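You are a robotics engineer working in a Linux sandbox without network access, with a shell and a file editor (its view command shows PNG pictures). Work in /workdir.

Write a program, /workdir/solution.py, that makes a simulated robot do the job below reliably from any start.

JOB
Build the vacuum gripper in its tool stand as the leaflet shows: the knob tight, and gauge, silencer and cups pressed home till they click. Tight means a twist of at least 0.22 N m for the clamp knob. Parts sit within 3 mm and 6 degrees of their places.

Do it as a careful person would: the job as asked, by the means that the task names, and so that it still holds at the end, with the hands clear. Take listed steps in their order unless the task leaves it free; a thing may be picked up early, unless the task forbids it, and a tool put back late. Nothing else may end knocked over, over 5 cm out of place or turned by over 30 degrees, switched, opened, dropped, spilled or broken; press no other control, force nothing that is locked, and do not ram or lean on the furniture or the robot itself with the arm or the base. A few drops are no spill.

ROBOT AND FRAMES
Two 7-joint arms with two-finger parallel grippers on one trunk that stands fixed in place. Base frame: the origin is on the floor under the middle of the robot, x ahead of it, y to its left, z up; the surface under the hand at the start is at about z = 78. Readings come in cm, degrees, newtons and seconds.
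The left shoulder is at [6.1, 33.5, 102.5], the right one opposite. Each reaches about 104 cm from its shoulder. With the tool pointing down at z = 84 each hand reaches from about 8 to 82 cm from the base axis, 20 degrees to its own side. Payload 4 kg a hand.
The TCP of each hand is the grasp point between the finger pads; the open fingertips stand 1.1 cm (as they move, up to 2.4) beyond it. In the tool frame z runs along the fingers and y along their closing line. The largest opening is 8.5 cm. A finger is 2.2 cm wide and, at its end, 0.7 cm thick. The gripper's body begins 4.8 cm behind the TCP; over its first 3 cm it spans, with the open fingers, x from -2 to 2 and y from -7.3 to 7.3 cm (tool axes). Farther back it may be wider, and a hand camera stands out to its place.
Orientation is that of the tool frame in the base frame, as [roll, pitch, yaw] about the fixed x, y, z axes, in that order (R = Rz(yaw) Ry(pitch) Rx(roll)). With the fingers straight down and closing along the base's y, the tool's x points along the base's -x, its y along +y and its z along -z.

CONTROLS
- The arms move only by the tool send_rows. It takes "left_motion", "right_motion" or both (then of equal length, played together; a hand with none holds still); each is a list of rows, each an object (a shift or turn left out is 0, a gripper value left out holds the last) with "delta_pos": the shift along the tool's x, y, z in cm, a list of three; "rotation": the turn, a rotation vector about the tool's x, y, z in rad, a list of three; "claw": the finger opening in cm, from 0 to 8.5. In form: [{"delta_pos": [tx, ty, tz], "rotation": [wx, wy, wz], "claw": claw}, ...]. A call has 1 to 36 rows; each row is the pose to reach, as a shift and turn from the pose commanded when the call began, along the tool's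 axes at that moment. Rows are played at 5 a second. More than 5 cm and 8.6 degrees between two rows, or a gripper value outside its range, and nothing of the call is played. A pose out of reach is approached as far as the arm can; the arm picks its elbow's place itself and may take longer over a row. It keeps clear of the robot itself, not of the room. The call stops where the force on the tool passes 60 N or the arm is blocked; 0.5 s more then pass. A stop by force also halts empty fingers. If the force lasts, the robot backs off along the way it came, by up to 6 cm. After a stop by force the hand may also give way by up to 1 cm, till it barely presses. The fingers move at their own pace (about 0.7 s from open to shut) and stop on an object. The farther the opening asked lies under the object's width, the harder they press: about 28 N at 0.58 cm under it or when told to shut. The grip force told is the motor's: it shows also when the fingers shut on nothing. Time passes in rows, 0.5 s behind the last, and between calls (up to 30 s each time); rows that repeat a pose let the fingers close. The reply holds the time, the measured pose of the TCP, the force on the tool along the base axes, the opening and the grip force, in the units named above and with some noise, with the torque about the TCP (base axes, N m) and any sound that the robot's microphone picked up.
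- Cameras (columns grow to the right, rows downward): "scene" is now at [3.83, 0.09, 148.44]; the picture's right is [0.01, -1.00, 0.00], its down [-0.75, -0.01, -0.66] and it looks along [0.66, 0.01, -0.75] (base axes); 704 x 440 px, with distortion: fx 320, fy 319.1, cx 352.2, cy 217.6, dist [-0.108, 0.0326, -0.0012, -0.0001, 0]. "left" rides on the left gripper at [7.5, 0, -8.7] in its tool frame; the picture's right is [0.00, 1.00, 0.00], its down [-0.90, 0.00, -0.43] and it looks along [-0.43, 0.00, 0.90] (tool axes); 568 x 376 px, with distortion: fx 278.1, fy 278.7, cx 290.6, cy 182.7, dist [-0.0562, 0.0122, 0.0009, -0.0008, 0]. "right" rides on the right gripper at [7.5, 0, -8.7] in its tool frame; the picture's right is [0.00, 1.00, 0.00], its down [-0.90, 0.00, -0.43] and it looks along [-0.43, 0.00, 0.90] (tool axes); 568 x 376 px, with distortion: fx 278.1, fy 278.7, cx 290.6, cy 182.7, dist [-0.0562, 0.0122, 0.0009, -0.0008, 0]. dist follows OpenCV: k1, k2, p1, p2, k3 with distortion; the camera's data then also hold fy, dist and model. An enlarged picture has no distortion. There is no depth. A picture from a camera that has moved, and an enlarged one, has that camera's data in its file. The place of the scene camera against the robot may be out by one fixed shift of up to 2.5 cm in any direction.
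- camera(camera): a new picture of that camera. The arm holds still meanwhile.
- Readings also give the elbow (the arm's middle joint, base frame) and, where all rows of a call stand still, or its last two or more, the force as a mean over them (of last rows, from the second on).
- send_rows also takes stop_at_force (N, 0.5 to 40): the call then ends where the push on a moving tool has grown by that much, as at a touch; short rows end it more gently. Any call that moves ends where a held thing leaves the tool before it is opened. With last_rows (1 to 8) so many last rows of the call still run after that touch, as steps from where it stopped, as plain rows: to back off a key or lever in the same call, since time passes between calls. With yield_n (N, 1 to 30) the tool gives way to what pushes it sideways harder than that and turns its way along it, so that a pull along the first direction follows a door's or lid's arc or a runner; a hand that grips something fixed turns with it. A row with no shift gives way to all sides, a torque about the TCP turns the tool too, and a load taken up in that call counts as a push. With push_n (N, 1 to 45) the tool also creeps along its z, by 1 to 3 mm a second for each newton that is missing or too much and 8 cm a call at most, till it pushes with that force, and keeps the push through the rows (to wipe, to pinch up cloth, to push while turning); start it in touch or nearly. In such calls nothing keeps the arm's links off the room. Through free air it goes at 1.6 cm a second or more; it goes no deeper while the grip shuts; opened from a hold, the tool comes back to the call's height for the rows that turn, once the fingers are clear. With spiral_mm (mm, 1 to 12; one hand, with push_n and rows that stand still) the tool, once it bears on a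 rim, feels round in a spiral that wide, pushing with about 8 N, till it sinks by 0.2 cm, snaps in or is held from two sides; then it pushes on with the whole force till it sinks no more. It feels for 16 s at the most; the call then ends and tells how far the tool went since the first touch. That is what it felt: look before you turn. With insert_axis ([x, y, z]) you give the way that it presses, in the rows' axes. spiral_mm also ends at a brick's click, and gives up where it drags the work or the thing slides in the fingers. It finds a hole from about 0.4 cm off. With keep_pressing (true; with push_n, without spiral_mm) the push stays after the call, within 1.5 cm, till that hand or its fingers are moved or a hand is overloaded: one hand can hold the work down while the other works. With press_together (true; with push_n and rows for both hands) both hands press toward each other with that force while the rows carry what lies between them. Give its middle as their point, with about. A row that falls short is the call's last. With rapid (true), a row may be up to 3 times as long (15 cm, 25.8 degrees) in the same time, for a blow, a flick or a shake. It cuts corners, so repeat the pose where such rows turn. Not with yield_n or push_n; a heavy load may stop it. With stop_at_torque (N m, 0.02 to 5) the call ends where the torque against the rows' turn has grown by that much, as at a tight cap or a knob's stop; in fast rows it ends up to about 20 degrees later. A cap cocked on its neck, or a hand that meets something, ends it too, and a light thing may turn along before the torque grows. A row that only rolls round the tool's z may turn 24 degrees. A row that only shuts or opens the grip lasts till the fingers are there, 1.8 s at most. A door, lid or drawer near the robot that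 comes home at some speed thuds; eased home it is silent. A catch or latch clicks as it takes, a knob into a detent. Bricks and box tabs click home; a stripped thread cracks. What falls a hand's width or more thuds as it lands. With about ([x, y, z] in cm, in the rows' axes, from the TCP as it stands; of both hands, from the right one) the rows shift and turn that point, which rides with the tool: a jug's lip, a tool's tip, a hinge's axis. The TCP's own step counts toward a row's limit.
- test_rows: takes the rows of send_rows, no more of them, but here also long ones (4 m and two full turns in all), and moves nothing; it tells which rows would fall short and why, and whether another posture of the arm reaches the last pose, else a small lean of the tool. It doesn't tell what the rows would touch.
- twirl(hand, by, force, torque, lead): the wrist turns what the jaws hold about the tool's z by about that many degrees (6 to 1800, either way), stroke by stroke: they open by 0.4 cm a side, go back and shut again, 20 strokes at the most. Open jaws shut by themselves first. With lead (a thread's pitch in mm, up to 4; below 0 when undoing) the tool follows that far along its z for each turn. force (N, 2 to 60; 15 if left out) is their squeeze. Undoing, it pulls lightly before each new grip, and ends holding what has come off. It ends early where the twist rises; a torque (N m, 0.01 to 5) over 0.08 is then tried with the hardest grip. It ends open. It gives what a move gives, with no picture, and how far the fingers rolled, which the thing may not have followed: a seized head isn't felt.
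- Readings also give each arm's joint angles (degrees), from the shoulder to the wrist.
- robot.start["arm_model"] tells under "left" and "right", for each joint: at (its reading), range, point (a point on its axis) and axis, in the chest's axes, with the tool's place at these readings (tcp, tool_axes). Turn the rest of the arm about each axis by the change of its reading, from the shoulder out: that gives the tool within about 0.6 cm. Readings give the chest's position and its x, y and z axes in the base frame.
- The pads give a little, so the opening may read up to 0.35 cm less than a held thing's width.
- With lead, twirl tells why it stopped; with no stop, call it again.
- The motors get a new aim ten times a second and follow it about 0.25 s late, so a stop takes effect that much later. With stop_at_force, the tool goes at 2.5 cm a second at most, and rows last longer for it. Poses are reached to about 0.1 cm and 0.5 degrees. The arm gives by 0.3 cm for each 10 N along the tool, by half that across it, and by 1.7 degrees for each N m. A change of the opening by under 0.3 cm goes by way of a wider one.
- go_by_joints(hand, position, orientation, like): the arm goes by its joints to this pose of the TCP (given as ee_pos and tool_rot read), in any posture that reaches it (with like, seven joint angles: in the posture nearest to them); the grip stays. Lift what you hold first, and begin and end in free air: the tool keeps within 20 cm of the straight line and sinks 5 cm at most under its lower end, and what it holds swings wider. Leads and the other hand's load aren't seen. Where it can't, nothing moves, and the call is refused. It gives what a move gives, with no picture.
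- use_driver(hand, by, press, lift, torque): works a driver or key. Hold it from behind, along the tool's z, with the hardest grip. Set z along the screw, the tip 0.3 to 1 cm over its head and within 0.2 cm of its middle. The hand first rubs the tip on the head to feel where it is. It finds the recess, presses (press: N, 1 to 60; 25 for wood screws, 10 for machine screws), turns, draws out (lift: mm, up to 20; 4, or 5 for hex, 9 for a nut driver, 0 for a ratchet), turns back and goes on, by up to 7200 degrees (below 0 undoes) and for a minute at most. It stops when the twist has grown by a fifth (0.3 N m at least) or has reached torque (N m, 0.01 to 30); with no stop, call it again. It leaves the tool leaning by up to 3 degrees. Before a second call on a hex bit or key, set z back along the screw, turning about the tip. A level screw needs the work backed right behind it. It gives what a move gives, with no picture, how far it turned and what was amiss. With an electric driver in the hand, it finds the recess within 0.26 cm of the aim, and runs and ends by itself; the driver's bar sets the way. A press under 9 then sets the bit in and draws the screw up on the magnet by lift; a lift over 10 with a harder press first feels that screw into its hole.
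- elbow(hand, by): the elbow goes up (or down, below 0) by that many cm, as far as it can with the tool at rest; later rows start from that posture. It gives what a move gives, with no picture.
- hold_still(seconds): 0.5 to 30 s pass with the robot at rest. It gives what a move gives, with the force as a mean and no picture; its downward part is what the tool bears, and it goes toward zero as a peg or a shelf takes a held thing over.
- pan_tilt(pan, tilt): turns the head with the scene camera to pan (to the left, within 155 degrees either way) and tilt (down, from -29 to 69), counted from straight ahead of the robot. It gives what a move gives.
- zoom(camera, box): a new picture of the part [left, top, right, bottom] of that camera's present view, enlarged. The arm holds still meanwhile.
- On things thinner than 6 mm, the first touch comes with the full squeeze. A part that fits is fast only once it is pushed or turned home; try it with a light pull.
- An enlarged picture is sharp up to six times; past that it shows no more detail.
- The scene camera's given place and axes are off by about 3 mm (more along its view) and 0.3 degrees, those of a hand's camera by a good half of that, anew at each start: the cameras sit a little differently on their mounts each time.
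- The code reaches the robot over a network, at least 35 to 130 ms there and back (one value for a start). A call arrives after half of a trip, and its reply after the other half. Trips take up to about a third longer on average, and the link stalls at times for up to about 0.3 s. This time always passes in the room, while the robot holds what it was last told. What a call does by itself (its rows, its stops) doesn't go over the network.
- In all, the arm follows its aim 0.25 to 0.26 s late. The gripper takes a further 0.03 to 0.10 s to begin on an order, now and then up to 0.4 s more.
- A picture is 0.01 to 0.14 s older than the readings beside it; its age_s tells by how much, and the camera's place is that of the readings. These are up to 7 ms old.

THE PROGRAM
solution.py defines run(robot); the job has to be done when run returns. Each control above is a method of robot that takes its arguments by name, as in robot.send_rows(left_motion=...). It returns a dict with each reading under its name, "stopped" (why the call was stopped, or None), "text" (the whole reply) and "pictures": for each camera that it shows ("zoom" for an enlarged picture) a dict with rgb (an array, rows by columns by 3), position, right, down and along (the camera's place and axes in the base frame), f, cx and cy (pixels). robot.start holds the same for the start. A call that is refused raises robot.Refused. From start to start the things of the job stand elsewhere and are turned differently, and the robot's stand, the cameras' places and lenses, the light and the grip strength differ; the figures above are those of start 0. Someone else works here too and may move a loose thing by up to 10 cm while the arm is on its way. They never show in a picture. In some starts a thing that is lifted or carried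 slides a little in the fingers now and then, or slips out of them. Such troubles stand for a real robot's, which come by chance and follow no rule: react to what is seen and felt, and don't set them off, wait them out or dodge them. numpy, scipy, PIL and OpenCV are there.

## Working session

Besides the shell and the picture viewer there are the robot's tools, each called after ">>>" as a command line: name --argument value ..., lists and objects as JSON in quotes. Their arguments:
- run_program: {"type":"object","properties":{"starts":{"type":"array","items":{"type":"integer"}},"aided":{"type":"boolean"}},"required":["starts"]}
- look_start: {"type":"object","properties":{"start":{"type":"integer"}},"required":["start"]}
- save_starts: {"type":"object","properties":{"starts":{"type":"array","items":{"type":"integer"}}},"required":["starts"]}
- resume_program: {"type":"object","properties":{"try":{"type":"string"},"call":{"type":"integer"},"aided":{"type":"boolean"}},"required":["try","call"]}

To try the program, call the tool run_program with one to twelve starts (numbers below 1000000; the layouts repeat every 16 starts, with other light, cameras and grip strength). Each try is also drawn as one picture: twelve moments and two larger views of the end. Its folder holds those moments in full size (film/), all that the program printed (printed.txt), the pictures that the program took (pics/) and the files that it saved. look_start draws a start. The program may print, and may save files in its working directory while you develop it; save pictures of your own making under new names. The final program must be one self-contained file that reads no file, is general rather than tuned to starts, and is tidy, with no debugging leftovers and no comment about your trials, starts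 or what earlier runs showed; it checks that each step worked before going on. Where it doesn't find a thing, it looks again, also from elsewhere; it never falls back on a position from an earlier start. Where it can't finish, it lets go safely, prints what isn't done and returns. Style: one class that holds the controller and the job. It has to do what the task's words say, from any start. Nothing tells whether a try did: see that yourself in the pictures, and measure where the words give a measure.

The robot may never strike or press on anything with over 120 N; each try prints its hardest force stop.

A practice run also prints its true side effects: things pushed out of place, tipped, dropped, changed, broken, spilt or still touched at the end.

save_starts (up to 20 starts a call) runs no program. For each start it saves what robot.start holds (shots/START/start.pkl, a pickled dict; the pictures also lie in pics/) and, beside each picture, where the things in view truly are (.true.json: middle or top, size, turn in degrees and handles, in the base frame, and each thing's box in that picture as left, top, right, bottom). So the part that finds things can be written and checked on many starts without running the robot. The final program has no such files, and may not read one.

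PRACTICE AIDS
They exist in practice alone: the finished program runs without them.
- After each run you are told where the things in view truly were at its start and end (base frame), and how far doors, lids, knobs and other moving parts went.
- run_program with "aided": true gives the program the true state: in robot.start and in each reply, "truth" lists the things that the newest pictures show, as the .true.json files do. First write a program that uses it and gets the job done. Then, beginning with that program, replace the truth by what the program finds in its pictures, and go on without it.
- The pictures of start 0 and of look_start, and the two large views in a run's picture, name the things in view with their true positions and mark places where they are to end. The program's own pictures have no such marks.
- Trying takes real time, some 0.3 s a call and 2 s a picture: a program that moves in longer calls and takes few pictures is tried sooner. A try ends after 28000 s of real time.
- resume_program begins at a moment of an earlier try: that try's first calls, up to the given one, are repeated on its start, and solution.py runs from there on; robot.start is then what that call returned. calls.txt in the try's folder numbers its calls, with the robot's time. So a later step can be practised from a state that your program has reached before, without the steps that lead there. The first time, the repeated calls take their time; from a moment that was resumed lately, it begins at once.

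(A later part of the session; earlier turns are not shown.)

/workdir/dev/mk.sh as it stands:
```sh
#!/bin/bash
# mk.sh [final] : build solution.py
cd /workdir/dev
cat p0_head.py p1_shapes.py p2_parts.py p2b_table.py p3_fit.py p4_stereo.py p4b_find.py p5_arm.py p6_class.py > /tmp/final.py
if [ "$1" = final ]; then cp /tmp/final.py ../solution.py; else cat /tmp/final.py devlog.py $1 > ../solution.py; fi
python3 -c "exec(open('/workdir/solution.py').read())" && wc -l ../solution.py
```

```bash
cd /workdir/dev; cat p6_class.py | sed -n 420,880p
```

```text
        at, radius = carry(thing.pose, thing.model.middle), max(thing.model.radius + 1.2, 3.8)
        views, points = [self.look(hand, at, radius)], self.obstacles()
        sides = [within_reach(hand, hand.aim @ pose((0, side, -1)), at) for side in (-5, 5)]
        self.move(hand, max(sides, key=lambda tool: self.room(hand, tool, hand.width, points, 2.5)))
        views.append(self.look(hand, at, radius))
        blockers = self.blockers(thing)
        place, match = locate(thing.part, thing.pose, views, blockers, self.floor)
        if match < 0.55 or colour_share(thing.model, place, views, thing.model.coats, blockers) < 0.12:
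            return False
        thing.pose, thing.score = place, max(thing.score, 1.3)
        self.unclutter(thing)
        for seat in self.open_seats(thing.part):
            if np.linalg.norm(self.seat_pose(seat)[:2, 3] - place[:2, 3]) < 1:
                self.measure_host(seat, views)
        return True

    def measure_host(self, seat, views):
        """Measures the part that bears the seat, which may have turned within its play. Tells whether it, or
        else the stand, is seen where it was."""
        host, stand = self.built[seat.host], self.built['stand']
        for turn in (0, -2.5, 2.5, -5, 5):
            place, match = fit(host.model, host.pose @ spin(turn), views, LEVEL_SLACK, self.blockers(host), 0.25)
            if match > 0.5 + 0.04 * abs(turn):
                host.pose = upright(place, host.pose[2, 3])
                return True
        return agreement(stand.model, stand.pose, views, self.blockers(stand), 0.12) > 0.5

    def measure_grip(self, hand, view, least):
        """Measures how the held part sits in the fingers. It is taken to have slid or tipped along the pads
        only if that fits the view clearly better."""
        def refit(starts, along, deep, tip, reach):
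            slack = (along, 0.03 + 0.02 * rock, deep, 0.2 + rock, tip, 3)
            return max((fit(model, start, [view], slack, (), reach, view.tool) for start in starts), key=lambda f: f[1])

        def moved(shift, tip, side):
            return view.tool @ pivot @ pose(shift, (side, tip, 0)) @ inverse(pivot) @ load.grip

        load = hand.load
        model, rock, pivot = load.thing.model, load.hold.rock, pose(carry(load.grip, load.hold.at))
        pitch, sides = 3 if model.radius > 4 else 0.02, (0, -1.5 * rock, 1.5 * rock) if rock else (0,)
        held = [moved((0, 0, 0), 0, side) for side in sides]
        place, match = refit(held[:1], 0.05, 0.03, pitch, 0.2)
        if match < 0.85:
            slid = [refit(held, 0.3, 0.8, tip, 0.7) for tip in (pitch, 15)]
            if max(match, slid[0][1], slid[1][1]) < 0.6 + 0.04 * rock:
                slides = corners(np.arange(-1.2, 1.3, 0.3), (0,), np.arange(-0.3, 1.6, 0.3))
                starts = [moved(shift, tip, side) for shift in slides for tip in range(-30, 31, 5) for side in sides]
                starts.sort(key=lambda start: -agreement(model, start, [view], (), 0.1))
                slid.append(refit(starts[:4], 0.3, 0.3, 5, 0.3))
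            place, match = max([(p, m - 0.08 * i) for i, (p, m) in enumerate([(place, match), *slid])],
                               key=lambda f: f[1] - 0.4 * spill(load.thing.part, f[0], [view]))
        if match < least:
            raise RuntimeError(f'the {load.thing.part.name} does not sit in the fingers as it should')
        load.thing.pose, load.grip = place, inverse(view.tool) @ place

    # ---- planning

    def open_seats(self, part):
        return [seat for seat in self.seats if seat.part is part and not seat.thing and seat.host in self.built]

    def seat_pose(self, seat):
        return self.built[seat.host].pose @ seat.offset

    def wanted(self):
        return [part for part in LEAFLET if any(seat.part is part and not seat.thing for seat in self.seats)]

    def loose(self, part):
        """The surest sightings of such parts, no more than are needed."""
        return [thing for thing in self.things if thing.part is part and not thing.seat][:len(self.open_seats(part))]

    def missing(self, part):
        return sum(thing.score > SURE for thing in self.loose(part)) < len(self.open_seats(part))

    def seat_goals(self, thing):
        """The poses at which the thing may go in, or the one at which it has begun to. The gauge is to
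        face as in the leaflet if it can."""
        part, goals = thing.part, []
        for seat in self.open_seats(part):
            for turn in part.turns:
                place = self.seat_pose(seat) @ spin(turn)
                error = inverse(place) @ thing.pose
                begun = (np.hypot(*error[:2, 3]) < 0.4 and error[2, 3] < part.entry
                         and np.linalg.norm(turn_of(error)) < 9)
                goals.append(Bag(seat=seat, turn=spin(turn), pose=place, rise=part.entry + 1.5, begun=begun,
                                 cost=15 * (part.kind == 'gauge' and turn != 0)))
        return [goal for goal in goals if goal.begun] or goals

    def table_goals(self, thing):
        """The poses at which the thing may be set down on bare table, to be taken anew. A tipped thing is
        to be turned toward upright on the way, if the hand has room for that, or else laid with its top away
        from the robot: so it is handy, and cannot roll to the table's near edge."""
        model, points, tilt = thing.model, self.obstacles(thing), tilt_of(thing.pose)
        rests = [(0, 14)] if tilt < 45 else [(0, 14), (90, 60)] if tilt < 112 else [(90, 20), (180, 75)]
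        if 0 < thing.part.rights < tilt:
            rests.append((thing.part.rights, 16))
        level, spots = unit(np.cross(thing.pose[2, :3] - (1e-6, 0, 0), UP)), []
        axes = [carry(spin(a), level) for a in range(0, 360, 60)] if tilt > 170 and not model.long else [level]
        for x in (33, 37, 42, 48):
            for y in range(-24, 25, 4):
                foot = np.vstack([circle(r, self.floor, (x, y)) for r in np.arange(0, min(model.radius, 3) + 0.8, 0.3)])
                free = np.linalg.norm(points[:, :2] - (x, y), axis=1).min() - model.radius
                spots.append((ramp(4 - free) * 3 + 20 * self.roughness(foot) + 0.1 * abs(y), x, y))
        places = [(cost + more, pose((x, y, self.floor), (0, 0, turn)) @ resting(model, tip * axis)) for axis in axes
                  for cost, x, y in sorted(spots)[:4] for tip, more in rests for turn in range(0, 360, 20)]
        return [Bag(seat=None, pose=place, rise=3, begun=False, cost=cost + 8 * (np.hypot(*place[:2, 2]) - place[0, 2]))
                for cost, place in places]

    def roughness(self, points):
        """From 0, where the scans show plain table at these points, to 1."""
        shares = [1.0]
        for view in self.overviews.values():
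            if in_sight(view, points, []).all():
                colours = sample(view.image, project(view, points)[None])[0] * view.balance
                odd = np.abs(np.log((colours + 5) / (np.median(colours[:, 1]) * TABLE_COLOUR + 5))).max(1) > 0.22
                shares.append(min(10 * odd.mean(), 1))
        return min(shares)

    def crowding(self, tool, width, place, thing, points):
        """The cost of how near the hand comes to things as it takes or leaves the thing at this place."""
        shut, model = hand_model(round(width, 1)), hand_model(round(width + PLAY, 1))
        base = carry(place, thing.model.corners)[:, 2].min()
        points, tools = points[points[:, 2] > base + 0.1], [tool @ pose((0, 0, -back)) for back in (0, 3.5, 7)]
        low, tall = points[points[:, 2] < self.floor + TALL], points[points[:, 2] >= self.floor + TALL]
        clear = min(gap(model, tool, tall, 2.7) for tool in tools)
        if clear < 0.7:
            return np.inf
        room = min(clear - 1.5, gap(shut, tool, low, 1.2), *[gap(model, tool, low, 1.2) for tool in tools],
                   3 * gap(model, tool, carry(place, thing.model.skin), 1),
                   3 * (carry(tool, model.corners)[:, 2].min() - base + 0.4))
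        return 5 * ramp(1.2 - room) ** 2 + 40 * ramp(0.3 - room) + 15 * (room < 0.1)

    def distrust(self, tools):
        """The cost of tool poses that are like one which has failed before, and go as deep."""
        cost = np.zeros(tools.shape[:-2])
        for failed in self.failed_poses:
            change = inverse(failed) @ tools
            near = (np.linalg.norm(change[..., :2, 3], axis=-1) < 3.5) & (change[..., 2, 3] > -0.4)
            cost += 12 * (near & (change[..., 0, 0] > 0.93))
        return cost

    def best_plan(self, hand, takes, goals, bound=np.inf):
        """The cheapest pair of a grasp of one thing and a goal for this hand, if it costs less than the bound."""
        thing = takes[0].thing
        costs = np.array([take.cost for take in takes])
        if not hand.load:
            tools = np.array([take.tool for take in takes])
            turn = np.abs(posture(hand, tools).roll - self.reading(hand, 'joint angles')[6])
            costs = costs + strain(hand, tools, 1.5) + self.distrust(tools) + 3 * hand.parked + 0.005 * turn
        takes, costs = [take for take, cost in zip(takes, costs) if cost < bound], costs[costs < bound]
        if not takes:
            return None
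        puts = np.array([goal.pose for goal in goals]) @ inverse(np.array([take.grip for take in takes]))[:, None]
        costs = costs[:, None] + strain(hand, puts, goals[0].rise) + self.distrust(puts) + [g.cost for g in goals]
        if goals[0].seat:
            costs[[not take.hold.final for take in takes]] = np.inf
        points, at_put, best = self.obstacles(thing), {}, None
        for i, j in zip(*np.unravel_index(np.argsort(costs, axis=None), costs.shape)):
            if costs[i, j] >= bound - 0.3:
                break
            take, goal, put, key = takes[i], goals[j], puts[i, j], puts[i, j].round(1).tobytes()
            if take.crowding is None:
                take.crowding = self.crowding(take.tool, take.hold.width, thing.pose, thing, points)
            if costs[i, j] + take.crowding < bound:
                if key not in at_put:
                    at_put[key] = self.crowding(put, take.hold.width, goal.pose, thing, points)
                if costs[i, j] + take.crowding + at_put[key] < bound:
                    bound = costs[i, j] + take.crowding + at_put[key]
                    best = Bag(hand=hand, take=take, goal=goal, cost=bound)
        return best

    def plan(self, things, hands):
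        """The best way to bring one of the things to a seat, or else to a place where it is easier to take."""
        best = Bag(cost=140, hand=None)
        offers = [(thing, [hands[0].load] if hands[0].load else grasps(thing)) for thing in things]
        for direct in (True, False):
            for thing, takes in offers:
                if direct or best.cost > 20:
                    goals = self.seat_goals(thing) if direct else self.table_goals(thing)
                    for goal in goals:
                        goal.cost += 40 * ramp(1.2 - thing.score) + (0 if direct else 6 + 15 * thing.moves)
                    for hand in hands:
                        best = self.best_plan(hand, takes, goals, best.cost) or best
        if not best.hand:
            raise RuntimeError(f'no way was found to move the {things[0].part.name}')
        return best

    # ---- handling

    def hover(self, hand, take):
        self.travel(hand, within_reach(hand, take.tool @ pose((0, 0, -7)), take.tool[:3, 3]), take.hold.width + PLAY)

    def pick(self, hand, take):
        """Closes the fingers on the thing."""
        name, width = take.thing.part.name, take.hold.width
        self.hover(hand, take)
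        above = hand.aim
        blocked = self.move(hand, take.tool, 0.6, stop_at_force=5)
        blocked = blocked and np.linalg.norm(self.tool(hand)[:3, 3] - take.tool[:3, 3]) > 0.3
        if not blocked:
            miss = inverse(self.tool(hand)) @ take.tool
            self.set_fingers(hand, 0)
            if 0.78 * width < self.reading(hand, 'width') < width + 0.14:
                take.grip = pose(miss[:3, 3] * [1, 0, 1], turn_of(miss) * [0, 1, 0]) @ take.grip
                hand.load, take.crowding, take.thing.fast, self.rummaged = take, 0, False, []
                return
            self.set_fingers(hand, width + PLAY)
        self.failed_poses.append(take.tool)
        self.move(hand, above, 2)
        raise RuntimeError(f'the hand was stopped above the {name}' if blocked else f'the {name} was not gripped')

    def release(self, hand):
        load, hand.load = hand.load, None
        load.thing.pose = self.tool(hand) @ load.grip
        self.set_fingers(hand, max(load.hold.width + PLAY, float(self.reading(hand, 'width'))))
        self.draw_back(hand, load.thing)

    def draw_back(self, hand, thing):
        back = [within_reach(hand, hand.aim @ pose((0, 0, -d)), thing.pose[:3, 3]) for d in (3, 7)]
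        self.play(hand, between(hand.aim, back[0], 1) + between(*back, 2) + back[1:])

    def bring(self, hand, goal, least):
        """Carries the load over its goal and measures both again. Gives the goal, which is chosen anew if
        the load has slid in the fingers or the stand has been moved."""
        load = hand.load
        self.move(hand, shifted(hand.aim, 1.5 * UP), 0.5, stop_at_force=12)
        for _ in range(3):
            self.trail.append(goal.pose[:2, 3])
            self.travel(hand, shifted(goal.pose @ inverse(load.grip), goal.rise * UP))
            before, middle = load.grip, carry(self.tool(hand) @ load.grip, load.thing.model.middle)
            view = self.look(hand, middle - goal.rise / 2 * UP, max(load.thing.model.radius + 1, 5))
            self.measure_grip(hand, view, least)
            slide = before @ inverse(load.grip)
            if goal.seat and not self.measure_host(goal.seat, [view]):
                self.follow_stand(self.scan(*self.built['stand'].pose[:2, 3]))
            elif np.linalg.norm(slide[:3, 3]) < 0.6 and np.linalg.norm(turn_of(slide)) < 4:
                goal.pose = self.seat_pose(goal.seat) @ goal.turn if goal.seat else goal.pose
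                return goal
            goal = self.plan([load.thing], [hand]).goal
        raise RuntimeError(f'the {load.thing.part.name} could not be lined up with its place')

    def set_down(self, hand, goal):
        thing = hand.load.thing
        self.move(hand, shifted(goal.pose @ inverse(hand.load.grip), -1.0 * UP), 0.3, stop_at_force=4)
        self.release(hand)
        thing.moves += 1

    def insert(self, hand, goal):
        """Lets the load down into its seat, feeling for the way if it meets a rim. Tells whether it is home."""
        def home():
            if part.clicks:
                return 'snap' in self.heard and height() < 0.4
            return height() < 0.3 + THREAD_TRAVEL * (part.kind == 'knob')

        def height():
            return self.tool(hand)[2, 3] - seated[2, 3]

        part, seated = hand.load.thing.part, goal.pose @ inverse(hand.load.grip)
        down = (-UP @ seated[:3, :3]).tolist()
        if height() > part.entry + 0.6:
            self.move(hand, shifted(seated, (part.entry + 0.4) * UP), 1.0, stop_at_force=8)
        self.heard = ''
        stopped = self.move(hand, shifted(seated, -0.6 * UP), 0.3, stop_at_force=8)
        if not stopped and height() < -0.45 and np.linalg.norm(self.reading(hand, 'contact_force')) < 2.5:
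            return False
        for second in (False, True):
            feel = {'spiral_mm': 3} if second and (height() > 0.6 or not part.clicks) else {}
            if not home():
                self.play(hand, [hand.aim] * 4, push_n=9, insert_axis=down, **feel)
            if not home():
                self.move(hand, shifted(self.tool(hand), -(height() + 0.6) * UP), 0.3, stop_at_force=8)
        return home()

    def tighten(self, knob):
        """Turns the knob down its stud till the twist rises, with the hand that can stand most upright over it.
        A hand that has to lean creeps up the knob, so it is set right more often. Gives the hand."""
        def over(hand, rise=0):
            yaw = bearing(hand, centre) + 180 if hand.parked else hand_terms(hand.aim)[3]
            return within_reach(hand, hand_pose(centre + (fingertip(way.width) - way.depth + rise) * UP, yaw), centre)

        way = KNOB_HOLDS[0]
        centre = carry(knob.pose, way.at)
        hand = min(self.hands, key=lambda hand: tilt_of(over(hand) @ DOWN) + 0.7 * hand.parked)
        if hand.parked:
            self.travel(hand, over(hand, 8), way.width + PLAY)
        turn = round(800 / (1 + 0.3 * tilt_of(over(hand) @ DOWN)))
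        for _ in range(4800 // turn):
            self.move(hand, over(hand), 0.6, stop_at_force=8)
            stopped = self.ask('twirl', hand=hand.name, by=turn, force=15, torque=TIGHT, lead=THREAD_LEAD)['stopped']
            self.resync(hand)
            self.set_fingers(hand, way.width + PLAY)
            knob.fast = 'torque' in (stopped or '')
            if knob.fast:
                break
        self.draw_back(hand, knob)
        return hand

    def straighten(self, hand, seat):
        """Turns the seated load, or the cross arm on whose nipple it is, back within its play if it is out of
        square with the stand."""
        thing, tool = hand.load.thing, self.tool(hand)
        thing.pose = tool @ hand.load.grip
        if thing.part.kind in ('sleeve', 'cup'):
            thing = self.built[seat.host]
        error = (heading(inverse(self.built['stand'].pose) @ thing.pose) + 22.5) % 45 - 22.5
        square = thing.pose @ spin(-error)
        if 0.9 < abs(error) < 7 and not self.move(hand, square @ inverse(thing.pose) @ tool, 0.1, stop_at_force=8):
            thing.pose = square

    def turn_in_seat(self, thing, seat, turn):
        """Turns a seated round part by this angle, or by as much of it as an arm can, and presses it home
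        again. Tells whether it is then seen there."""
        thing.moves += 1
        goals = [Bag(seat=seat, angle=a, pose=thing.pose @ spin(a), rise=0, cost=0.4 * abs(turn - a))
                 for a in {np.clip(turn, -most, most) for most in (15, 30, 60, 90, 120)}]
        plans = [plan for hand in self.hands if (plan := self.best_plan(hand, grasps(thing), goals))]
        if not plans:
            raise RuntimeError(f'no way was found to turn the {thing.part.name}')
        plan = min(plans, key=lambda plan: plan.cost)
        hand = plan.hand
        self.pick(hand, plan.take)
        arc = [thing.pose @ spin(a) @ inverse(thing.pose) @ hand.aim for a in np.linspace(0, plan.goal.angle, 20)]
        self.play(hand, arc + arc[-1:], stop_at_force=8)
        thing.fast = bool(self.move(hand, shifted(hand.aim, -0.9 * UP), 0.3, stop_at_force=6))
        self.release(hand)
        return self.measure(hand, thing)

    def claim(self, thing):
        """Counts the thing as built in if it sits in an open seat, and is fast there if it has to be. The gauge
        is first turned to face as in the leaflet."""
        part = thing.part
        for seat in self.open_seats(part) if thing.fast or not (part.clicks or part.kind == 'knob') else ():
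            place = self.seat_pose(seat)
            error = inverse(place) @ thing.pose
            turn = 0 if part.turns is ANY_TURN else min((wrap(heading(error) - t) for t in part.turns), key=abs)
            low = abs(error[2, 3]) < (0.5 if thing.fast else 0.25)
            if low and np.hypot(*error[:2, 3]) < 0.3 and tilt_of(error) < 5 and abs(turn) < 4.5:
                thing.pose = place @ pose((*error[:2, 3], 0), (0, 0, turn))
                if part.kind == 'gauge' and abs(heading(error)) > 5.5:
                    thing.pose = thing.pose @ spin(heading(error))
                    if thing.moves < 8:
                        return self.turn_in_seat(thing, seat, -heading(error)) and self.claim(thing)
                    print('Not done: the vacuum gauge does not face as in the leaflet.')
                thing.seat, thing.score, seat.thing, self.built[part.kind] = seat, np.inf, thing, thing
                print(f'The {part.name} is in its place.')
                return True
        return False

    def approach(self, part):
        """Goes over the handiest of the sighted parts and measures it. A sighting that cannot be borne out
        is dropped, and doubted from then on."""
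        self.search(part)
        things, absent = self.loose(part), False
        try:
            plan = self.plan(things, self.hands)
            things = [plan.take.thing]
            self.hover(plan.hand, plan.take)
            absent = not self.measure(plan.hand, things[0])
            if absent:
                raise RuntimeError(f'the {part.name} is not where it was seen')
            return things[0]
        finally:
            self.trail = [thing.pose[:2, 3] for thing in things]
            for thing in things:
                if absent or thing.score <= SURE:
                    self.dismiss(thing)

    def install(self, part):
        """Brings one part of this kind to a seat, or a step nearer to that."""
        self.let_go()
        thing = self.approach(part)
        if self.claim(thing):
            return
        plan = self.plan([thing], self.hands)
        hand, goal = plan.hand, plan.goal
        self.pick(hand, plan.take)
        for again in range(3):
            if again or not goal.begun:
                goal = self.bring(hand, goal, 0.7 if again else 0.3)
            if not goal.seat:
                self.set_down(hand, goal)
                return
            if self.insert(hand, goal):
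                break
        else:
            raise RuntimeError(f'the {part.name} does not go in')
        thing.fast = part.kind != 'knob'
        if part.kind not in ('knob', 'gauge', 'silencer'):
            self.straighten(hand, goal.seat)
        self.release(hand)
        thing.pose = self.seat_pose(goal.seat) @ goal.turn
        if part.kind == 'knob':
            hand = self.tighten(thing)
        if not (self.measure(hand, thing) and self.claim(thing)):
            raise RuntimeError(f'the {part.name} is not seen in its place')

    def let_go(self):
        """Sets down on bare table whatever a hand still holds. How it comes to lie is then to be seen anew."""
        for hand in self.hands:
            if hand.load:
                hand.load.thing.score = SURE
                plan = self.best_plan(hand, [hand.load], self.table_goals(hand.load.thing))
                if plan:
                    self.travel(hand, shifted(plan.goal.pose @ inverse(hand.load.grip), 4 * UP))
                    self.trail.append(plan.goal.pose[:2, 3])
                self.move(hand, shifted(hand.aim, (self.floor - hand.aim[2, 3]) * UP), 0.4, stop_at_force=4)
                self.release(hand)

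    def recover(self, part):
        """Frees the hands and looks again at the places where the last step has been. A part that is not
        seen there may have fallen into the seat under it."""
        self.let_go()
        seen, last = [], self.trail[-1]
        self.losses += [(part, at) for at in self.trail]
        for at in self.trail[::-1] + [np.mean(self.trail, 0)]:
            if not seen or (self.missing(part) and np.linalg.norm(np.array(seen) - at, axis=1).min() > 8):
                self.seek(part, self.scan(*at))
                seen.append(at)
        if self.missing(part):
            self.lookouts[:0] = [(*at, turn, 0.9) for turn in (60, 120) for at in seen]
        for seat in self.open_seats(part):
            guess = thing_of(part, self.seat_pose(seat), SURE)
            if self.missing(part) and np.linalg.norm(guess.pose[:2, 3] - last) < 4 and self.doubt(guess) < 0.3:
                self.things.insert(0, guess)
                self.unclutter(guess)

    def attempt(self, step, *arguments):
        """Runs the step and tells whether it worked out."""
        try:
            step(*arguments)
        except Exception as error:
            print(f'Trouble: {error}.')
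            return False
        return True

    def build(self):
        self.survey()
        for part in LEAFLET:
            self.lookouts, self.rummaged = list(LOOKOUTS), []
            for _ in range(2 * len(part.seats) + 10):
                if self.open_seats(part) and not self.attempt(self.install, part):
                    self.attempt(self.recover, part)
            if self.open_seats(part):
                raise RuntimeError(f'the {part.name} could not be put in')

    def run(self):
        self.attempt(self.build)
        self.attempt(self.let_go)
        for hand in self.hands:
            self.attempt(self.park, hand)
        missing = [seat.part.name for seat in self.seats if not seat.thing]
        print(f'Not done: {", ".join(missing)}.' if missing else 'The vacuum gripper is built.')


def run(robot):
    GripperBuilder(robot).run()
```

```bash
cd /workdir/dev; sed -i 's/if thing.moves < 8:/if thing.moves < 12:/' p6_class.py; ./mk.sh final; python3 lint.py; mkdir -p old/final2; cp p*.py ../solution.py old/final2/; grep -n "devlog\|askew\|truth\|open(\|pickle" ../solution.py; md5sum ../solution.py
```

```text
1900 ../solution.py
unused []
long lines 0
1000:    fingers are shut, the hold and a cost. On flat faces the fingers may come down a little askew. On a
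1016:                    askew = pose(way.at) @ pose(turn=(roll, 0, 0)) @ inverse(pose(way.at))
1017:                    tool = raised(thing.pose @ askew @ about @ own, way.width, support)
1018:                    grip = inverse(tool) @ thing.pose @ askew
e3a995051f6ee7f841637c0edd59d794  ../solution.py
```

>>> run_program --starts '[288,289,290,291]'

```text
start 288: the program ran to its end; ended at 807 s after 420 calls; force stops 0; side effects: none; picture: runs/044_start288/film.png
truly, at the start (base frame, cm): tool stand middle [67.0, -2.2, 78.8], turned -86.0 degrees; tool flange middle [77.9, 8.4, 81.4], turned -88.0 degrees; ejector block middle [58.8, 31.1, 79.9], turned -90.0 degrees; black cross arm middle [55.5, 10.1, 80.1], turned -4.0 degrees; orange cross arm middle [66.6, 26.5, 80.5], turned -90.0 degrees; spacer sleeve middle [73.5, -15.1, 78.9], turned 43.0 degrees; spacer sleeve middle [64.6, -23.1, 79.3], turned -20.0 degrees; spacer sleeve middle [56.3, -33.6, 79.3], turned -44.0 degrees; spacer sleeve middle [60.3, -39.1, 79.3], turned -24.0 degrees; clamp knob middle [79.0, -9.3, 78.9], turned 74.0 degrees; vacuum gauge middle [67.9, -41.8, 80.4], turned -14.0 degrees; bronze silencer middle [52.9, -27.4, 80.1], turned -94.0 degrees; suction cup middle [51.3, -10.6, 79.3], turned 97.0 degrees; suction cup middle [64.3, -17.9, 79.7], turned -109.0 degrees; suction cup middle [70.1, -33.1, 79.7], turned 115.0 degrees; suction cup middle [52.9, -40.9, 79.5], turned -136.0 degrees
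truly, at the end (base frame, cm): tool stand middle [67.0, -2.2, 78.8], turned -86.0 degrees; tool flange middle [67.0, -2.3, 82.2], turned -86.0 degrees; ejector block middle [67.0, -2.3, 81.7], turned -86.0 degrees; black cross arm middle [67.0, -2.3, 84.7], turned -40.0 degrees; orange cross arm middle [67.0, -2.3, 84.7], turned -130.0 degrees; spacer sleeve middle [71.6, 3.2, 84.9], turned 170.0 degrees; spacer sleeve middle [61.6, 2.4, 84.9], turned 166.0 degrees; spacer sleeve middle [72.5, -7.0, 84.9], turned -24.0 degrees; spacer sleeve middle [62.4, -7.8, 84.9], turned -7.0 degrees; clamp knob middle [67.0, -2.3, 84.9], turned 115.0 degrees; vacuum gauge middle [66.6, 3.3, 83.6], turned -84.0 degrees; bronze silencer middle [67.4, -7.9, 83.7], turned -76.0 degrees; suction cup middle [62.3, -7.8, 87.2], turned 11.0 degrees; suction cup middle [72.5, -7.0, 87.2], turned -179.0 degrees; suction cup middle [61.5, 2.3, 87.2], turned -136.0 degrees; suction cup middle [71.6, 3.2, 87.2], turned 123.0 degrees
The tool flange is in its place.
The ejector block is in its place.
The black cross arm is in its place.
The orange cross arm is in its place.
The clamp knob is in its place.
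The vacuum gauge is in its place.
The silencer is in its place.
The spacer sleeve is in its place.
The spacer sleeve is in its place.
The spacer sleeve is in its place.
The spacer sleeve is in its place.
The suction cup is in its place.
The suction cup is in its place.
The suction cup is in its place.
The suction cup is in its place.
The vacuum gripper is built.

start 289: the program ran to its end; ended at 963 s after 511 calls; force stops 0; side effects: none; picture: runs/044_start289/film.png
truly, at the start (base frame, cm): tool stand middle [56.6, -2.3, 78.8], turned -94.0 degrees; tool flange middle [68.8, 9.2, 81.4], turned -174.0 degrees; ejector block middle [47.6, 22.7, 79.9], turned -79.0 degrees; black cross arm middle [44.3, 11.1, 80.1], turned 179.0 degrees; orange cross arm middle [59.9, 23.5, 80.5], turned 134.0 degrees; spacer sleeve middle [66.2, -1.6, 78.9], turned 42.0 degrees; spacer sleeve middle [74.1, -13.0, 78.9], turned 124.0 degrees; spacer sleeve middle [47.9, -30.9, 79.3], turned -60.0 degrees; spacer sleeve middle [45.3, -41.7, 79.3], turned -151.0 degrees; clamp knob middle [41.3, -12.9, 78.9], turned -74.0 degrees; vacuum gauge middle [63.2, -31.8, 80.4], turned -24.0 degrees; bronze silencer middle [67.2, -5.7, 80.1], turned -106.0 degrees; suction cup middle [46.8, 5.3, 79.3], turned -162.0 degrees; suction cup middle [57.5, -32.5, 79.7], turned -8.0 degrees; suction cup middle [65.9, -15.4, 79.5], turned -48.0 degrees; suction cup middle [48.7, -22.7, 79.7], turned -87.0 degrees
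truly, at the end (base frame, cm): tool stand middle [55.6, -6.8, 78.8], turned -96.0 degrees; tool flange middle [55.6, -6.7, 82.2], turned -96.0 degrees; ejector block middle [55.6, -6.7, 81.7], turned -96.0 degrees; black cross arm middle [55.6, -6.8, 84.7], turned 129.0 degrees; orange cross arm middle [55.6, -6.8, 84.7], turned -141.0 degrees; spacer sleeve middle [51.1, -1.1, 84.9], turned 50.0 degrees; spacer sleeve middle [61.3, -2.3, 84.9], turned 104.0 degrees; spacer sleeve middle [50.0, -11.3, 84.9], turned 53.0 degrees; spacer sleeve middle [60.1, -12.5, 84.9], turned -112.0 degrees; clamp knob middle [55.6, -6.7, 84.9], turned 138.0 degrees; vacuum gauge middle [56.2, -1.2, 83.6], turned -95.0 degrees; bronze silencer middle [55.0, -12.3, 83.7], turned 164.0 degrees; suction cup middle [51.1, -1.2, 87.2], turned 57.0 degrees; suction cup middle [61.2, -2.3, 87.2], turned 0.0 degrees; suction cup middle [50.0, -11.3, 87.2], turned -130.0 degrees; suction cup middle [60.1, -12.4, 87.2], turned -3.0 degrees
The tool flange is in its place.
The ejector block is in its place.
The black cross arm is in its place.
The orange cross arm is in its place.
The clamp knob is in its place.
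The vacuum gauge is in its place.
The silencer is in its place.
The spacer sleeve is in its place.
The spacer sleeve is in its place.
The spacer sleeve is in its place.
The spacer sleeve is in its place.
The suction cup is in its place.
The suction cup is in its place.
The suction cup is in its place.
The suction cup is in its place.
The vacuum gripper is built.

start 290: the program ran to its end; ended at 859 s after 433 calls; force stops 0; side effects: none; picture: runs/044_start290/film.png
truly, at the start (base frame, cm): tool stand middle [66.3, 8.0, 78.8], turned -90.0 degrees; tool flange middle [55.1, 7.4, 81.4], turned -40.0 degrees; ejector block middle [58.8, 41.1, 79.9], turned -90.0 degrees; black cross arm middle [81.1, 28.3, 80.1], turned -75.0 degrees; orange cross arm middle [67.3, 25.8, 80.5], turned 4.0 degrees; spacer sleeve middle [77.0, 15.9, 78.9], turned -114.0 degrees; spacer sleeve middle [60.3, -22.2, 79.3], turned -71.0 degrees; spacer sleeve middle [57.9, -9.0, 79.3], turned 126.0 degrees; spacer sleeve middle [55.5, -30.8, 79.3], turned -174.0 degrees; clamp knob middle [56.2, -2.2, 78.9], turned 76.0 degrees; vacuum gauge middle [53.2, -18.2, 80.0], turned 129.0 degrees; bronze silencer middle [80.7, -0.7, 80.1], turned -61.0 degrees; suction cup middle [52.8, 16.1, 79.3], turned -67.0 degrees; suction cup middle [77.3, 9.2, 79.3], turned 109.0 degrees; suction cup middle [71.5, -23.7, 79.7], turned -105.0 degrees; suction cup middle [52.9, -11.2, 79.5], turned 176.0 degrees
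truly, at the end (base frame, cm): tool stand middle [66.3, 8.0, 78.8], turned -90.0 degrees; tool flange middle [66.3, 8.0, 82.2], turned 91.0 degrees; ejector block middle [66.3, 8.0, 81.7], turned -90.0 degrees; black cross arm middle [66.3, 8.0, 84.7], turned -45.0 degrees; orange cross arm middle [66.3, 8.0, 84.7], turned -135.0 degrees; spacer sleeve middle [71.5, 13.0, 84.9], turned -70.0 degrees; spacer sleeve middle [61.2, 2.9, 84.9], turned -70.0 degrees; spacer sleeve middle [61.3, 13.1, 84.9], turned 141.0 degrees; spacer sleeve middle [71.4, 3.0, 84.9], turned -144.0 degrees; clamp knob middle [66.3, 8.0, 84.9], turned -92.0 degrees; vacuum gauge middle [66.3, 13.6, 83.6], turned -91.0 degrees; bronze silencer middle [66.3, 2.4, 83.7], turned -60.0 degrees; suction cup middle [61.2, 13.1, 87.2], turned -97.0 degrees; suction cup middle [71.4, 13.1, 87.2], turned 94.0 degrees; suction cup middle [61.1, 3.0, 87.2], turned -45.0 degrees; suction cup middle [71.4, 2.9, 87.2], turned -80.0 degrees
The tool flange is in its place.
The ejector block is in its place.
The black cross arm is in its place.
The orange cross arm is in its place.
The clamp knob is in its place.
The vacuum gauge is in its place.
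The silencer is in its place.
The spacer sleeve is in its place.
The spacer sleeve is in its place.
The spacer sleeve is in its place.
The spacer sleeve is in its place.
The suction cup is in its place.
The suction cup is in its place.
The suction cup is in its place.
The suction cup is in its place.
The vacuum gripper is built.

start 291: the program ran to its end; ended at 811 s after 425 calls; force stops 0; side effects: none; picture: runs/044_start291/film.png
truly, at the start (base frame, cm): tool stand middle [64.4, -2.7, 78.8], turned -99.0 degrees; tool flange middle [84.1, 25.9, 81.4], turned -23.0 degrees; ejector block middle [53.6, 32.7, 79.9], turned -99.0 degrees; black cross arm middle [68.3, 26.5, 80.5], turned -90.0 degrees; orange cross arm middle [61.6, 26.5, 80.5], turned -90.0 degrees; spacer sleeve middle [66.0, -31.8, 79.3], turned -30.0 degrees; spacer sleeve middle [50.8, 2.2, 78.9], turned -5.0 degrees; spacer sleeve middle [52.5, -25.3, 79.3], turned 47.0 degrees; spacer sleeve middle [55.7, -43.2, 79.3], turned -50.0 degrees; clamp knob middle [50.9, 7.5, 78.9], turned 146.0 degrees; vacuum gauge middle [71.2, -22.1, 80.4], turned -54.0 degrees; bronze silencer middle [65.4, -19.2, 80.5], turned 158.0 degrees; suction cup middle [71.1, -27.8, 79.7], turned -89.0 degrees; suction cup middle [50.5, -32.9, 79.7], turned 25.0 degrees; suction cup middle [59.6, -27.6, 79.7], turned -17.0 degrees; suction cup middle [66.2, -42.1, 79.7], turned 170.0 degrees
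truly, at the end (base frame, cm): tool stand middle [64.4, -2.7, 78.8], turned -99.0 degrees; tool flange middle [64.4, -2.8, 82.2], turned -99.0 degrees; ejector block middle [64.4, -2.7, 81.7], turned -99.0 degrees; black cross arm middle [64.4, -2.7, 84.7], turned 126.0 degrees; orange cross arm middle [64.4, -2.7, 84.7], turned -145.0 degrees; spacer sleeve middle [68.6, -8.6, 84.9], turned -55.0 degrees; spacer sleeve middle [60.2, 3.2, 84.9], turned 2.0 degrees; spacer sleeve middle [58.6, -6.9, 84.9], turned 82.0 degrees; spacer sleeve middle [70.3, 1.5, 84.9], turned 60.0 degrees; clamp knob middle [64.4, -2.8, 84.9], turned 177.0 degrees; vacuum gauge middle [65.3, 2.8, 83.6], turned -100.0 degrees; bronze silencer middle [63.5, -8.2, 83.7], turned 158.0 degrees; suction cup middle [70.3, 1.4, 87.2], turned -54.0 degrees; suction cup middle [68.6, -8.6, 87.2], turned -75.0 degrees; suction cup middle [58.5, -6.9, 87.2], turned 19.0 degrees; suction cup middle [60.2, 3.1, 87.2], turned -64.0 degrees
The tool flange is in its place.
The ejector block is in its place.
The black cross arm is in its place.
The orange cross arm is in its place.
The clamp knob is in its place.
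The vacuum gauge is in its place.
The silencer is in its place.
The spacer sleeve is in its place.
The spacer sleeve is in its place.
The spacer sleeve is in its place.
The spacer sleeve is in its place.
The suction cup is in its place.
The suction cup is in its place.
The suction cup is in its place.
The suction cup is in its place.
The vacuum gripper is built.
```

View /workdir/runs/044_start289/film.png

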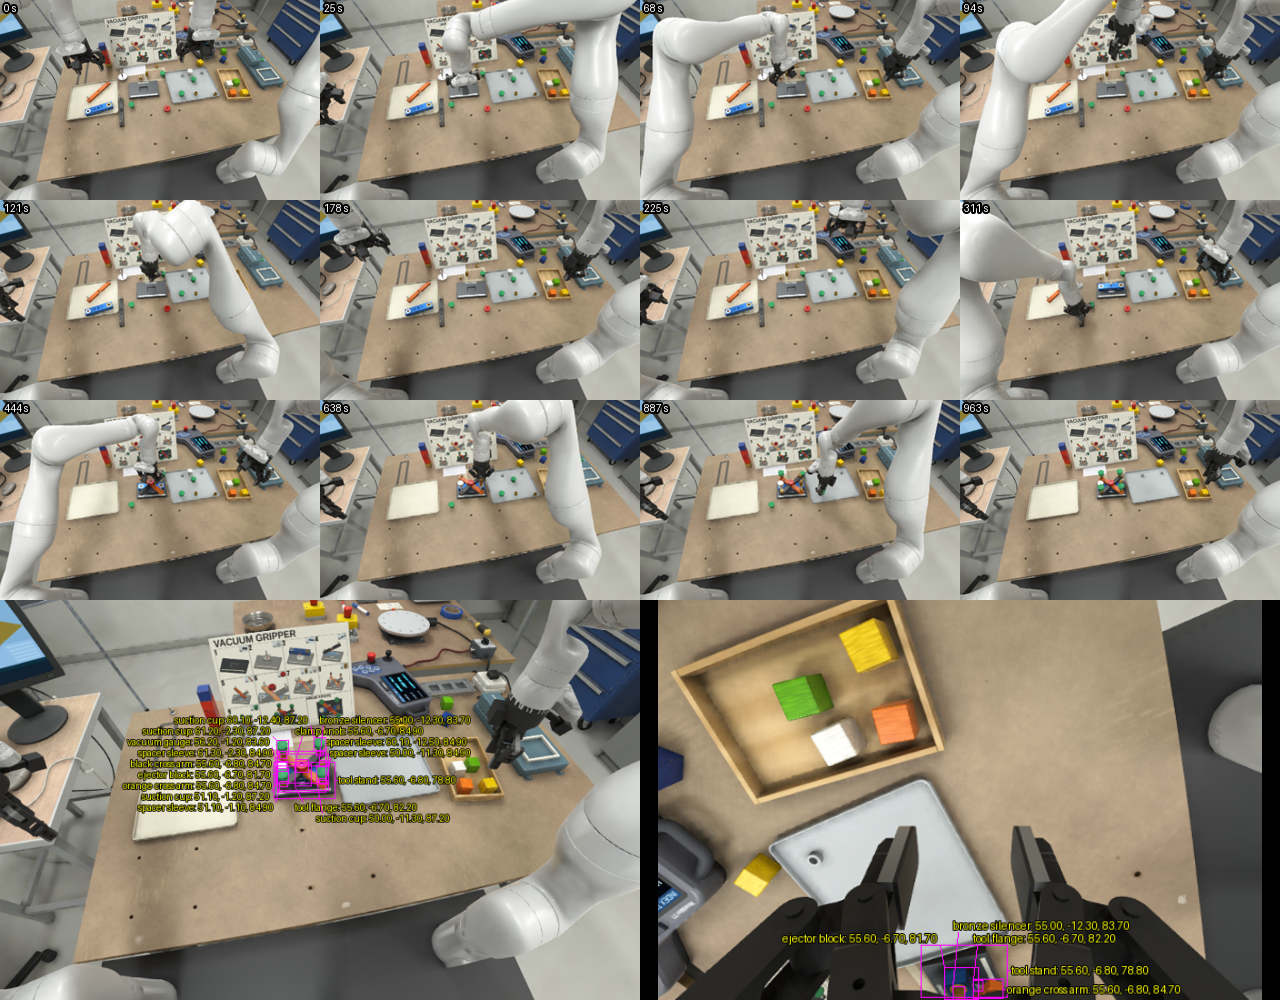

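```bash
cd /workdir; ls runs/044_start289 runs/044_start289/film; head -50 runs/044_start289/calls.txt | cut -c1-200; cat runs/044_start289/printed.txt | tail -5
```

```text
runs/044_start289:
calls.txt
film
film.png
pics
printed.txt
solution.py

runs/044_start289/film:
00_0s.png
01_25s.png
02_68s.png
03_94s.png
04_121s.png
05_178s.png
06_225s.png
07_311s.png
08_444s.png
09_638s.png
10_887s.png
11_963s.png
1 2.2 s go_by_joints
2 5.0 s go_by_joints
3 5.1 s test_rows
4 9.3 s send_rows
5 9.4 s zoom
6 10.8 s send_rows
7 10.9 s zoom
8 12.1 s send_rows
9 12.1 s zoom
10 15.9 s elbow
11 16.0 s test_rows
12 20.8 s send_rows
13 20.9 s test_rows
14 25.3 s send_rows
15 25.4 s zoom
16 27.0 s elbow
17 27.1 s test_rows
18 30.5 s send_rows
19 30.6 s zoom
20 30.7 s test_rows
21 34.7 s send_rows
22 34.8 s zoom
23 34.9 s test_rows
24 38.8 s send_rows
25 38.9 s zoom
26 40.5 s elbow
27 40.6 s test_rows
28 43.4 s send_rows
29 43.4 s zoom
30 44.2 s test_rows
31 48.0 s send_rows
32 52.9 s send_rows
33 53.9 s send_rows
34 55.1 s send_rows
35 55.9 s test_rows
36 60.2 s send_rows
37 60.4 s test_rows
38 64.9 s send_rows
39 65.0 s zoom
40 65.1 s test_rows
41 68.5 s send_rows
42 68.6 s zoom
43 68.7 s test_rows
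44 72.7 s send_rows
45 72.7 s zoom
46 72.8 s test_rows
47 76.8 s send_rows
48 76.9 s zoom
49 77.0 s test_rows
50 79.8 s send_rows
The suction cup is in its place.
The suction cup is in its place.
The suction cup is in its place.
The suction cup is in its place.
The vacuum gripper is built.
```

>>> run_program --starts '[292,293,294,295]'

```text
start 292: the program ran to its end; ended at 858 s after 448 calls; force stops 0; side effects: none; picture: runs/045_start292/film.png
truly, at the start (base frame, cm): tool stand middle [66.5, -3.0, 78.8], turned 9.0 degrees; tool flange middle [83.4, 17.0, 81.4], turned 1.0 degrees; ejector block middle [58.8, 26.1, 79.9], turned -90.0 degrees; black cross arm middle [52.3, -4.0, 80.1], turned 97.0 degrees; orange cross arm middle [69.1, 13.9, 80.5], turned -142.0 degrees; spacer sleeve middle [64.7, -25.9, 79.3], turned 90.0 degrees; spacer sleeve middle [65.3, -14.4, 78.9], turned 73.0 degrees; spacer sleeve middle [52.9, -31.7, 78.9], turned -133.0 degrees; spacer sleeve middle [75.9, -26.6, 79.3], turned -65.0 degrees; clamp knob middle [58.5, -13.7, 78.9], turned 140.0 degrees; vacuum gauge middle [65.0, -39.7, 80.4], turned -55.0 degrees; bronze silencer middle [56.7, -37.1, 80.5], turned -99.0 degrees; suction cup middle [79.8, -6.3, 79.4], turned 101.0 degrees; suction cup middle [77.3, -16.9, 79.3], turned 117.0 degrees; suction cup middle [63.3, -31.5, 79.7], turned 154.0 degrees; suction cup middle [62.4, -46.4, 79.7], turned -122.0 degrees
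truly, at the end (base frame, cm): tool stand middle [66.5, -3.0, 78.8], turned 9.0 degrees; tool flange middle [66.6, -3.0, 82.2], turned 9.0 degrees; ejector block middle [66.6, -3.0, 81.7], turned 9.0 degrees; black cross arm middle [66.6, -3.0, 84.7], turned 54.0 degrees; orange cross arm middle [66.5, -3.0, 84.7], turned 144.0 degrees; spacer sleeve middle [60.7, 1.2, 84.9], turned 99.0 degrees; spacer sleeve middle [62.4, -8.8, 84.9], turned 127.0 degrees; spacer sleeve middle [72.4, -7.2, 84.9], turned -94.0 degrees; spacer sleeve middle [70.7, 2.9, 84.9], turned -69.0 degrees; clamp knob middle [66.6, -3.0, 84.9], turned 159.0 degrees; vacuum gauge middle [61.0, -3.9, 83.6], turned 10.0 degrees; bronze silencer middle [72.1, -2.2, 83.7], turned -101.0 degrees; suction cup middle [70.8, 2.9, 87.2], turned 95.0 degrees; suction cup middle [72.4, -7.2, 87.2], turned 111.0 degrees; suction cup middle [60.7, 1.2, 87.2], turned 89.0 degrees; suction cup middle [62.4, -8.9, 87.2], turned 53.0 degrees
The tool flange is in its place.
The ejector block is in its place.
The black cross arm is in its place.
Trouble: the orange cross arm was not gripped.
The orange cross arm is in its place.
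The clamp knob is in its place.
The vacuum gauge is in its place.
The silencer is in its place.
The spacer sleeve is in its place.
The spacer sleeve is in its place.
The spacer sleeve is in its place.
The spacer sleeve is in its place.
The suction cup is in its place.
The suction cup is in its place.
The suction cup is in its place.
The suction cup is in its place.
The vacuum gripper is built.

start 293: the program ran to its end; ended at 868 s after 460 calls; force stops 0; side effects: none; picture: runs/045_start293/film.png
truly, at the start (base frame, cm): tool stand middle [61.3, -2.5, 78.8], turned -91.0 degrees; tool flange middle [48.6, -4.6, 81.4], turned 82.0 degrees; ejector block middle [57.1, 29.4, 79.9], turned 92.0 degrees; black cross arm middle [75.2, 8.7, 80.1], turned -124.0 degrees; orange cross arm middle [66.6, 25.4, 80.5], turned 64.0 degrees; spacer sleeve middle [46.5, 4.7, 78.9], turned -173.0 degrees; spacer sleeve middle [49.9, -11.4, 78.9], turned 33.0 degrees; spacer sleeve middle [68.8, -32.1, 79.3], turned -105.0 degrees; spacer sleeve middle [56.3, -37.7, 79.3], turned -8.0 degrees; clamp knob middle [76.7, -22.5, 78.9], turned 15.0 degrees; vacuum gauge middle [51.8, -29.2, 80.4], turned -155.0 degrees; bronze silencer middle [46.0, -25.0, 80.1], turned 65.0 degrees; suction cup middle [71.2, -3.1, 79.3], turned 131.0 degrees; suction cup middle [69.7, -15.4, 79.5], turned 28.0 degrees; suction cup middle [67.5, -37.0, 79.7], turned -155.0 degrees; suction cup middle [59.4, -27.0, 79.7], turned -42.0 degrees
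truly, at the end (base frame, cm): tool stand middle [61.3, -2.5, 78.8], turned -91.0 degrees; tool flange middle [61.3, -2.5, 82.2], turned -91.0 degrees; ejector block middle [61.3, -2.4, 81.7], turned -90.0 degrees; black cross arm middle [61.3, -2.5, 84.7], turned 134.0 degrees; orange cross arm middle [61.3, -2.5, 84.7], turned 44.0 degrees; spacer sleeve middle [66.4, -7.7, 84.9], turned 171.0 degrees; spacer sleeve middle [56.1, -7.5, 84.9], turned -28.0 degrees; spacer sleeve middle [66.6, 2.6, 84.9], turned -108.0 degrees; spacer sleeve middle [56.4, 2.7, 84.9], turned 126.0 degrees; clamp knob middle [61.3, -2.5, 84.9], turned 111.0 degrees; vacuum gauge middle [61.4, 3.2, 83.6], turned -92.0 degrees; bronze silencer middle [61.3, -8.0, 83.7], turned 59.0 degrees; suction cup middle [66.3, -7.7, 87.2], turned -156.0 degrees; suction cup middle [66.5, 2.6, 87.2], turned -61.0 degrees; suction cup middle [56.4, 2.7, 87.2], turned -66.0 degrees; suction cup middle [56.2, -7.5, 87.2], turned -57.0 degrees
The tool flange is in its place.
The ejector block is in its place.
The black cross arm is in its place.
The orange cross arm is in its place.
Trouble: the clamp knob was not gripped.
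The clamp knob is in its place.
The vacuum gauge is in its place.
The silencer is in its place.
The spacer sleeve is in its place.
The spacer sleeve is in its place.
The spacer sleeve is in its place.
The spacer sleeve is in its place.
The suction cup is in its place.
The suction cup is in its place.
The suction cup is in its place.
The suction cup is in its place.
The vacuum gripper is built.

start 294: the program ran to its end; ended at 848 s after 432 calls; force stops 0; side effects: none; picture: runs/045_start294/film.png
truly, at the start (base frame, cm): tool stand middle [62.9, 2.7, 78.8], turned -89.0 degrees; tool flange middle [51.1, 3.3, 81.4], turned -24.0 degrees; ejector block middle [51.1, 36.4, 79.9], turned 90.0 degrees; black cross arm middle [77.9, 32.8, 80.1], turned 110.0 degrees; orange cross arm middle [70.8, 14.7, 80.1], turned -1.0 degrees; spacer sleeve middle [46.6, -8.0, 78.9], turned 180.0 degrees; spacer sleeve middle [62.5, -8.6, 78.9], turned 72.0 degrees; spacer sleeve middle [57.3, -35.9, 79.3], turned -44.0 degrees; spacer sleeve middle [50.5, -33.6, 79.3], turned -40.0 degrees; clamp knob middle [72.3, 5.5, 78.9], turned 89.0 degrees; vacuum gauge middle [58.4, -23.1, 80.4], turned 96.0 degrees; bronze silencer middle [51.4, -4.3, 80.1], turned -123.0 degrees; suction cup middle [76.2, -18.6, 79.3], turned -43.0 degrees; suction cup middle [77.1, -3.7, 79.3], turned 159.0 degrees; suction cup middle [58.3, -14.0, 79.7], turned -71.0 degrees; suction cup middle [69.3, -29.6, 79.7], turned -30.0 degrees
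truly, at the end (base frame, cm): tool stand middle [62.9, 2.7, 78.8], turned -89.0 degrees; tool flange middle [62.9, 2.7, 82.2], turned -90.0 degrees; ejector block middle [62.9, 2.7, 81.7], turned -89.0 degrees; black cross arm middle [62.9, 2.7, 84.7], turned -45.0 degrees; orange cross arm middle [62.9, 2.7, 84.7], turned -135.0 degrees; spacer sleeve middle [57.8, 7.8, 84.9], turned 166.0 degrees; spacer sleeve middle [68.0, -2.3, 84.9], turned 162.0 degrees; spacer sleeve middle [57.8, -2.4, 84.9], turned 61.0 degrees; spacer sleeve middle [68.0, 7.9, 84.9], turned -143.0 degrees; clamp knob middle [62.9, 2.7, 84.9], turned -47.0 degrees; vacuum gauge middle [62.8, 8.3, 83.6], turned -89.0 degrees; bronze silencer middle [63.0, -2.9, 83.7], turned 89.0 degrees; suction cup middle [57.8, -2.4, 87.2], turned -42.0 degrees; suction cup middle [68.0, 7.8, 87.2], turned 68.0 degrees; suction cup middle [68.0, -2.3, 87.2], turned -130.0 degrees; suction cup middle [57.8, 7.8, 87.2], turned 105.0 degrees
The tool flange is in its place.
The ejector block is in its place.
The black cross arm is in its place.
The orange cross arm is in its place.
The clamp knob is in its place.
The vacuum gauge is in its place.
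The silencer is in its place.
The spacer sleeve is in its place.
The spacer sleeve is in its place.
The spacer sleeve is in its place.
The spacer sleeve is in its place.
The suction cup is in its place.
The suction cup is in its place.
The suction cup is in its place.
The suction cup is in its place.
The vacuum gripper is built.

start 295: the program ran to its end; ended at 878 s after 465 calls; force stops 0; side effects: none; picture: runs/045_start295/film.png
truly, at the start (base frame, cm): tool stand middle [64.7, -1.7, 78.8], turned -103.0 degrees; tool flange middle [77.4, 13.6, 81.4], turned 61.0 degrees; ejector block middle [52.1, 30.5, 79.9], turned -91.0 degrees; black cross arm middle [66.5, 25.6, 80.5], turned -91.0 degrees; orange cross arm middle [58.1, 24.2, 80.5], turned 86.0 degrees; spacer sleeve middle [75.7, -21.8, 78.9], turned -89.0 degrees; spacer sleeve middle [77.8, -13.1, 78.9], turned 176.0 degrees; spacer sleeve middle [51.8, -38.4, 79.3], turned 15.0 degrees; spacer sleeve middle [51.7, -23.1, 79.3], turned 8.0 degrees; clamp knob middle [53.6, -11.1, 78.9], turned -169.0 degrees; vacuum gauge middle [68.3, -34.3, 80.4], turned -11.0 degrees; bronze silencer middle [76.1, -2.1, 80.1], turned 108.0 degrees; suction cup middle [49.7, 3.3, 79.3], turned 17.0 degrees; suction cup middle [66.0, -17.9, 79.7], turned 98.0 degrees; suction cup middle [53.8, -30.2, 79.7], turned 43.0 degrees; suction cup middle [58.1, -21.9, 79.7], turned -131.0 degrees
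truly, at the end (base frame, cm): tool stand middle [64.7, -1.7, 78.8], turned -103.0 degrees; tool flange middle [64.7, -1.6, 82.2], turned 77.0 degrees; ejector block middle [64.7, -1.7, 81.7], turned -103.0 degrees; black cross arm middle [64.7, -1.7, 84.7], turned -59.0 degrees; orange cross arm middle [64.7, -1.7, 84.7], turned 32.0 degrees; spacer sleeve middle [61.0, 4.5, 84.9], turned -130.0 degrees; spacer sleeve middle [70.9, 2.1, 84.9], turned -168.0 degrees; spacer sleeve middle [58.7, -5.5, 84.9], turned 17.0 degrees; spacer sleeve middle [68.5, -7.8, 84.9], turned 9.0 degrees; clamp knob middle [64.7, -1.6, 84.9], turned -121.0 degrees; vacuum gauge middle [66.0, 3.8, 83.6], turned -102.0 degrees; bronze silencer middle [63.5, -7.1, 83.7], turned 89.0 degrees; suction cup middle [68.5, -7.9, 87.2], turned -33.0 degrees; suction cup middle [70.8, 2.1, 87.2], turned -139.0 degrees; suction cup middle [58.6, -5.5, 87.2], turned 16.0 degrees; suction cup middle [61.0, 4.5, 87.2], turned 171.0 degrees
The tool flange is in its place.
The ejector block is in its place.
The black cross arm is in its place.
The orange cross arm is in its place.
The clamp knob is in its place.
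The vacuum gauge is in its place.
The silencer is in its place.
The spacer sleeve is in its place.
Trouble: the spacer sleeve was not gripped.
The spacer sleeve is in its place.
The spacer sleeve is in its place.
The spacer sleeve is in its place.
The suction cup is in its place.
The suction cup is in its place.
The suction cup is in its place.
The suction cup is in its place.
The vacuum gripper is built.
```

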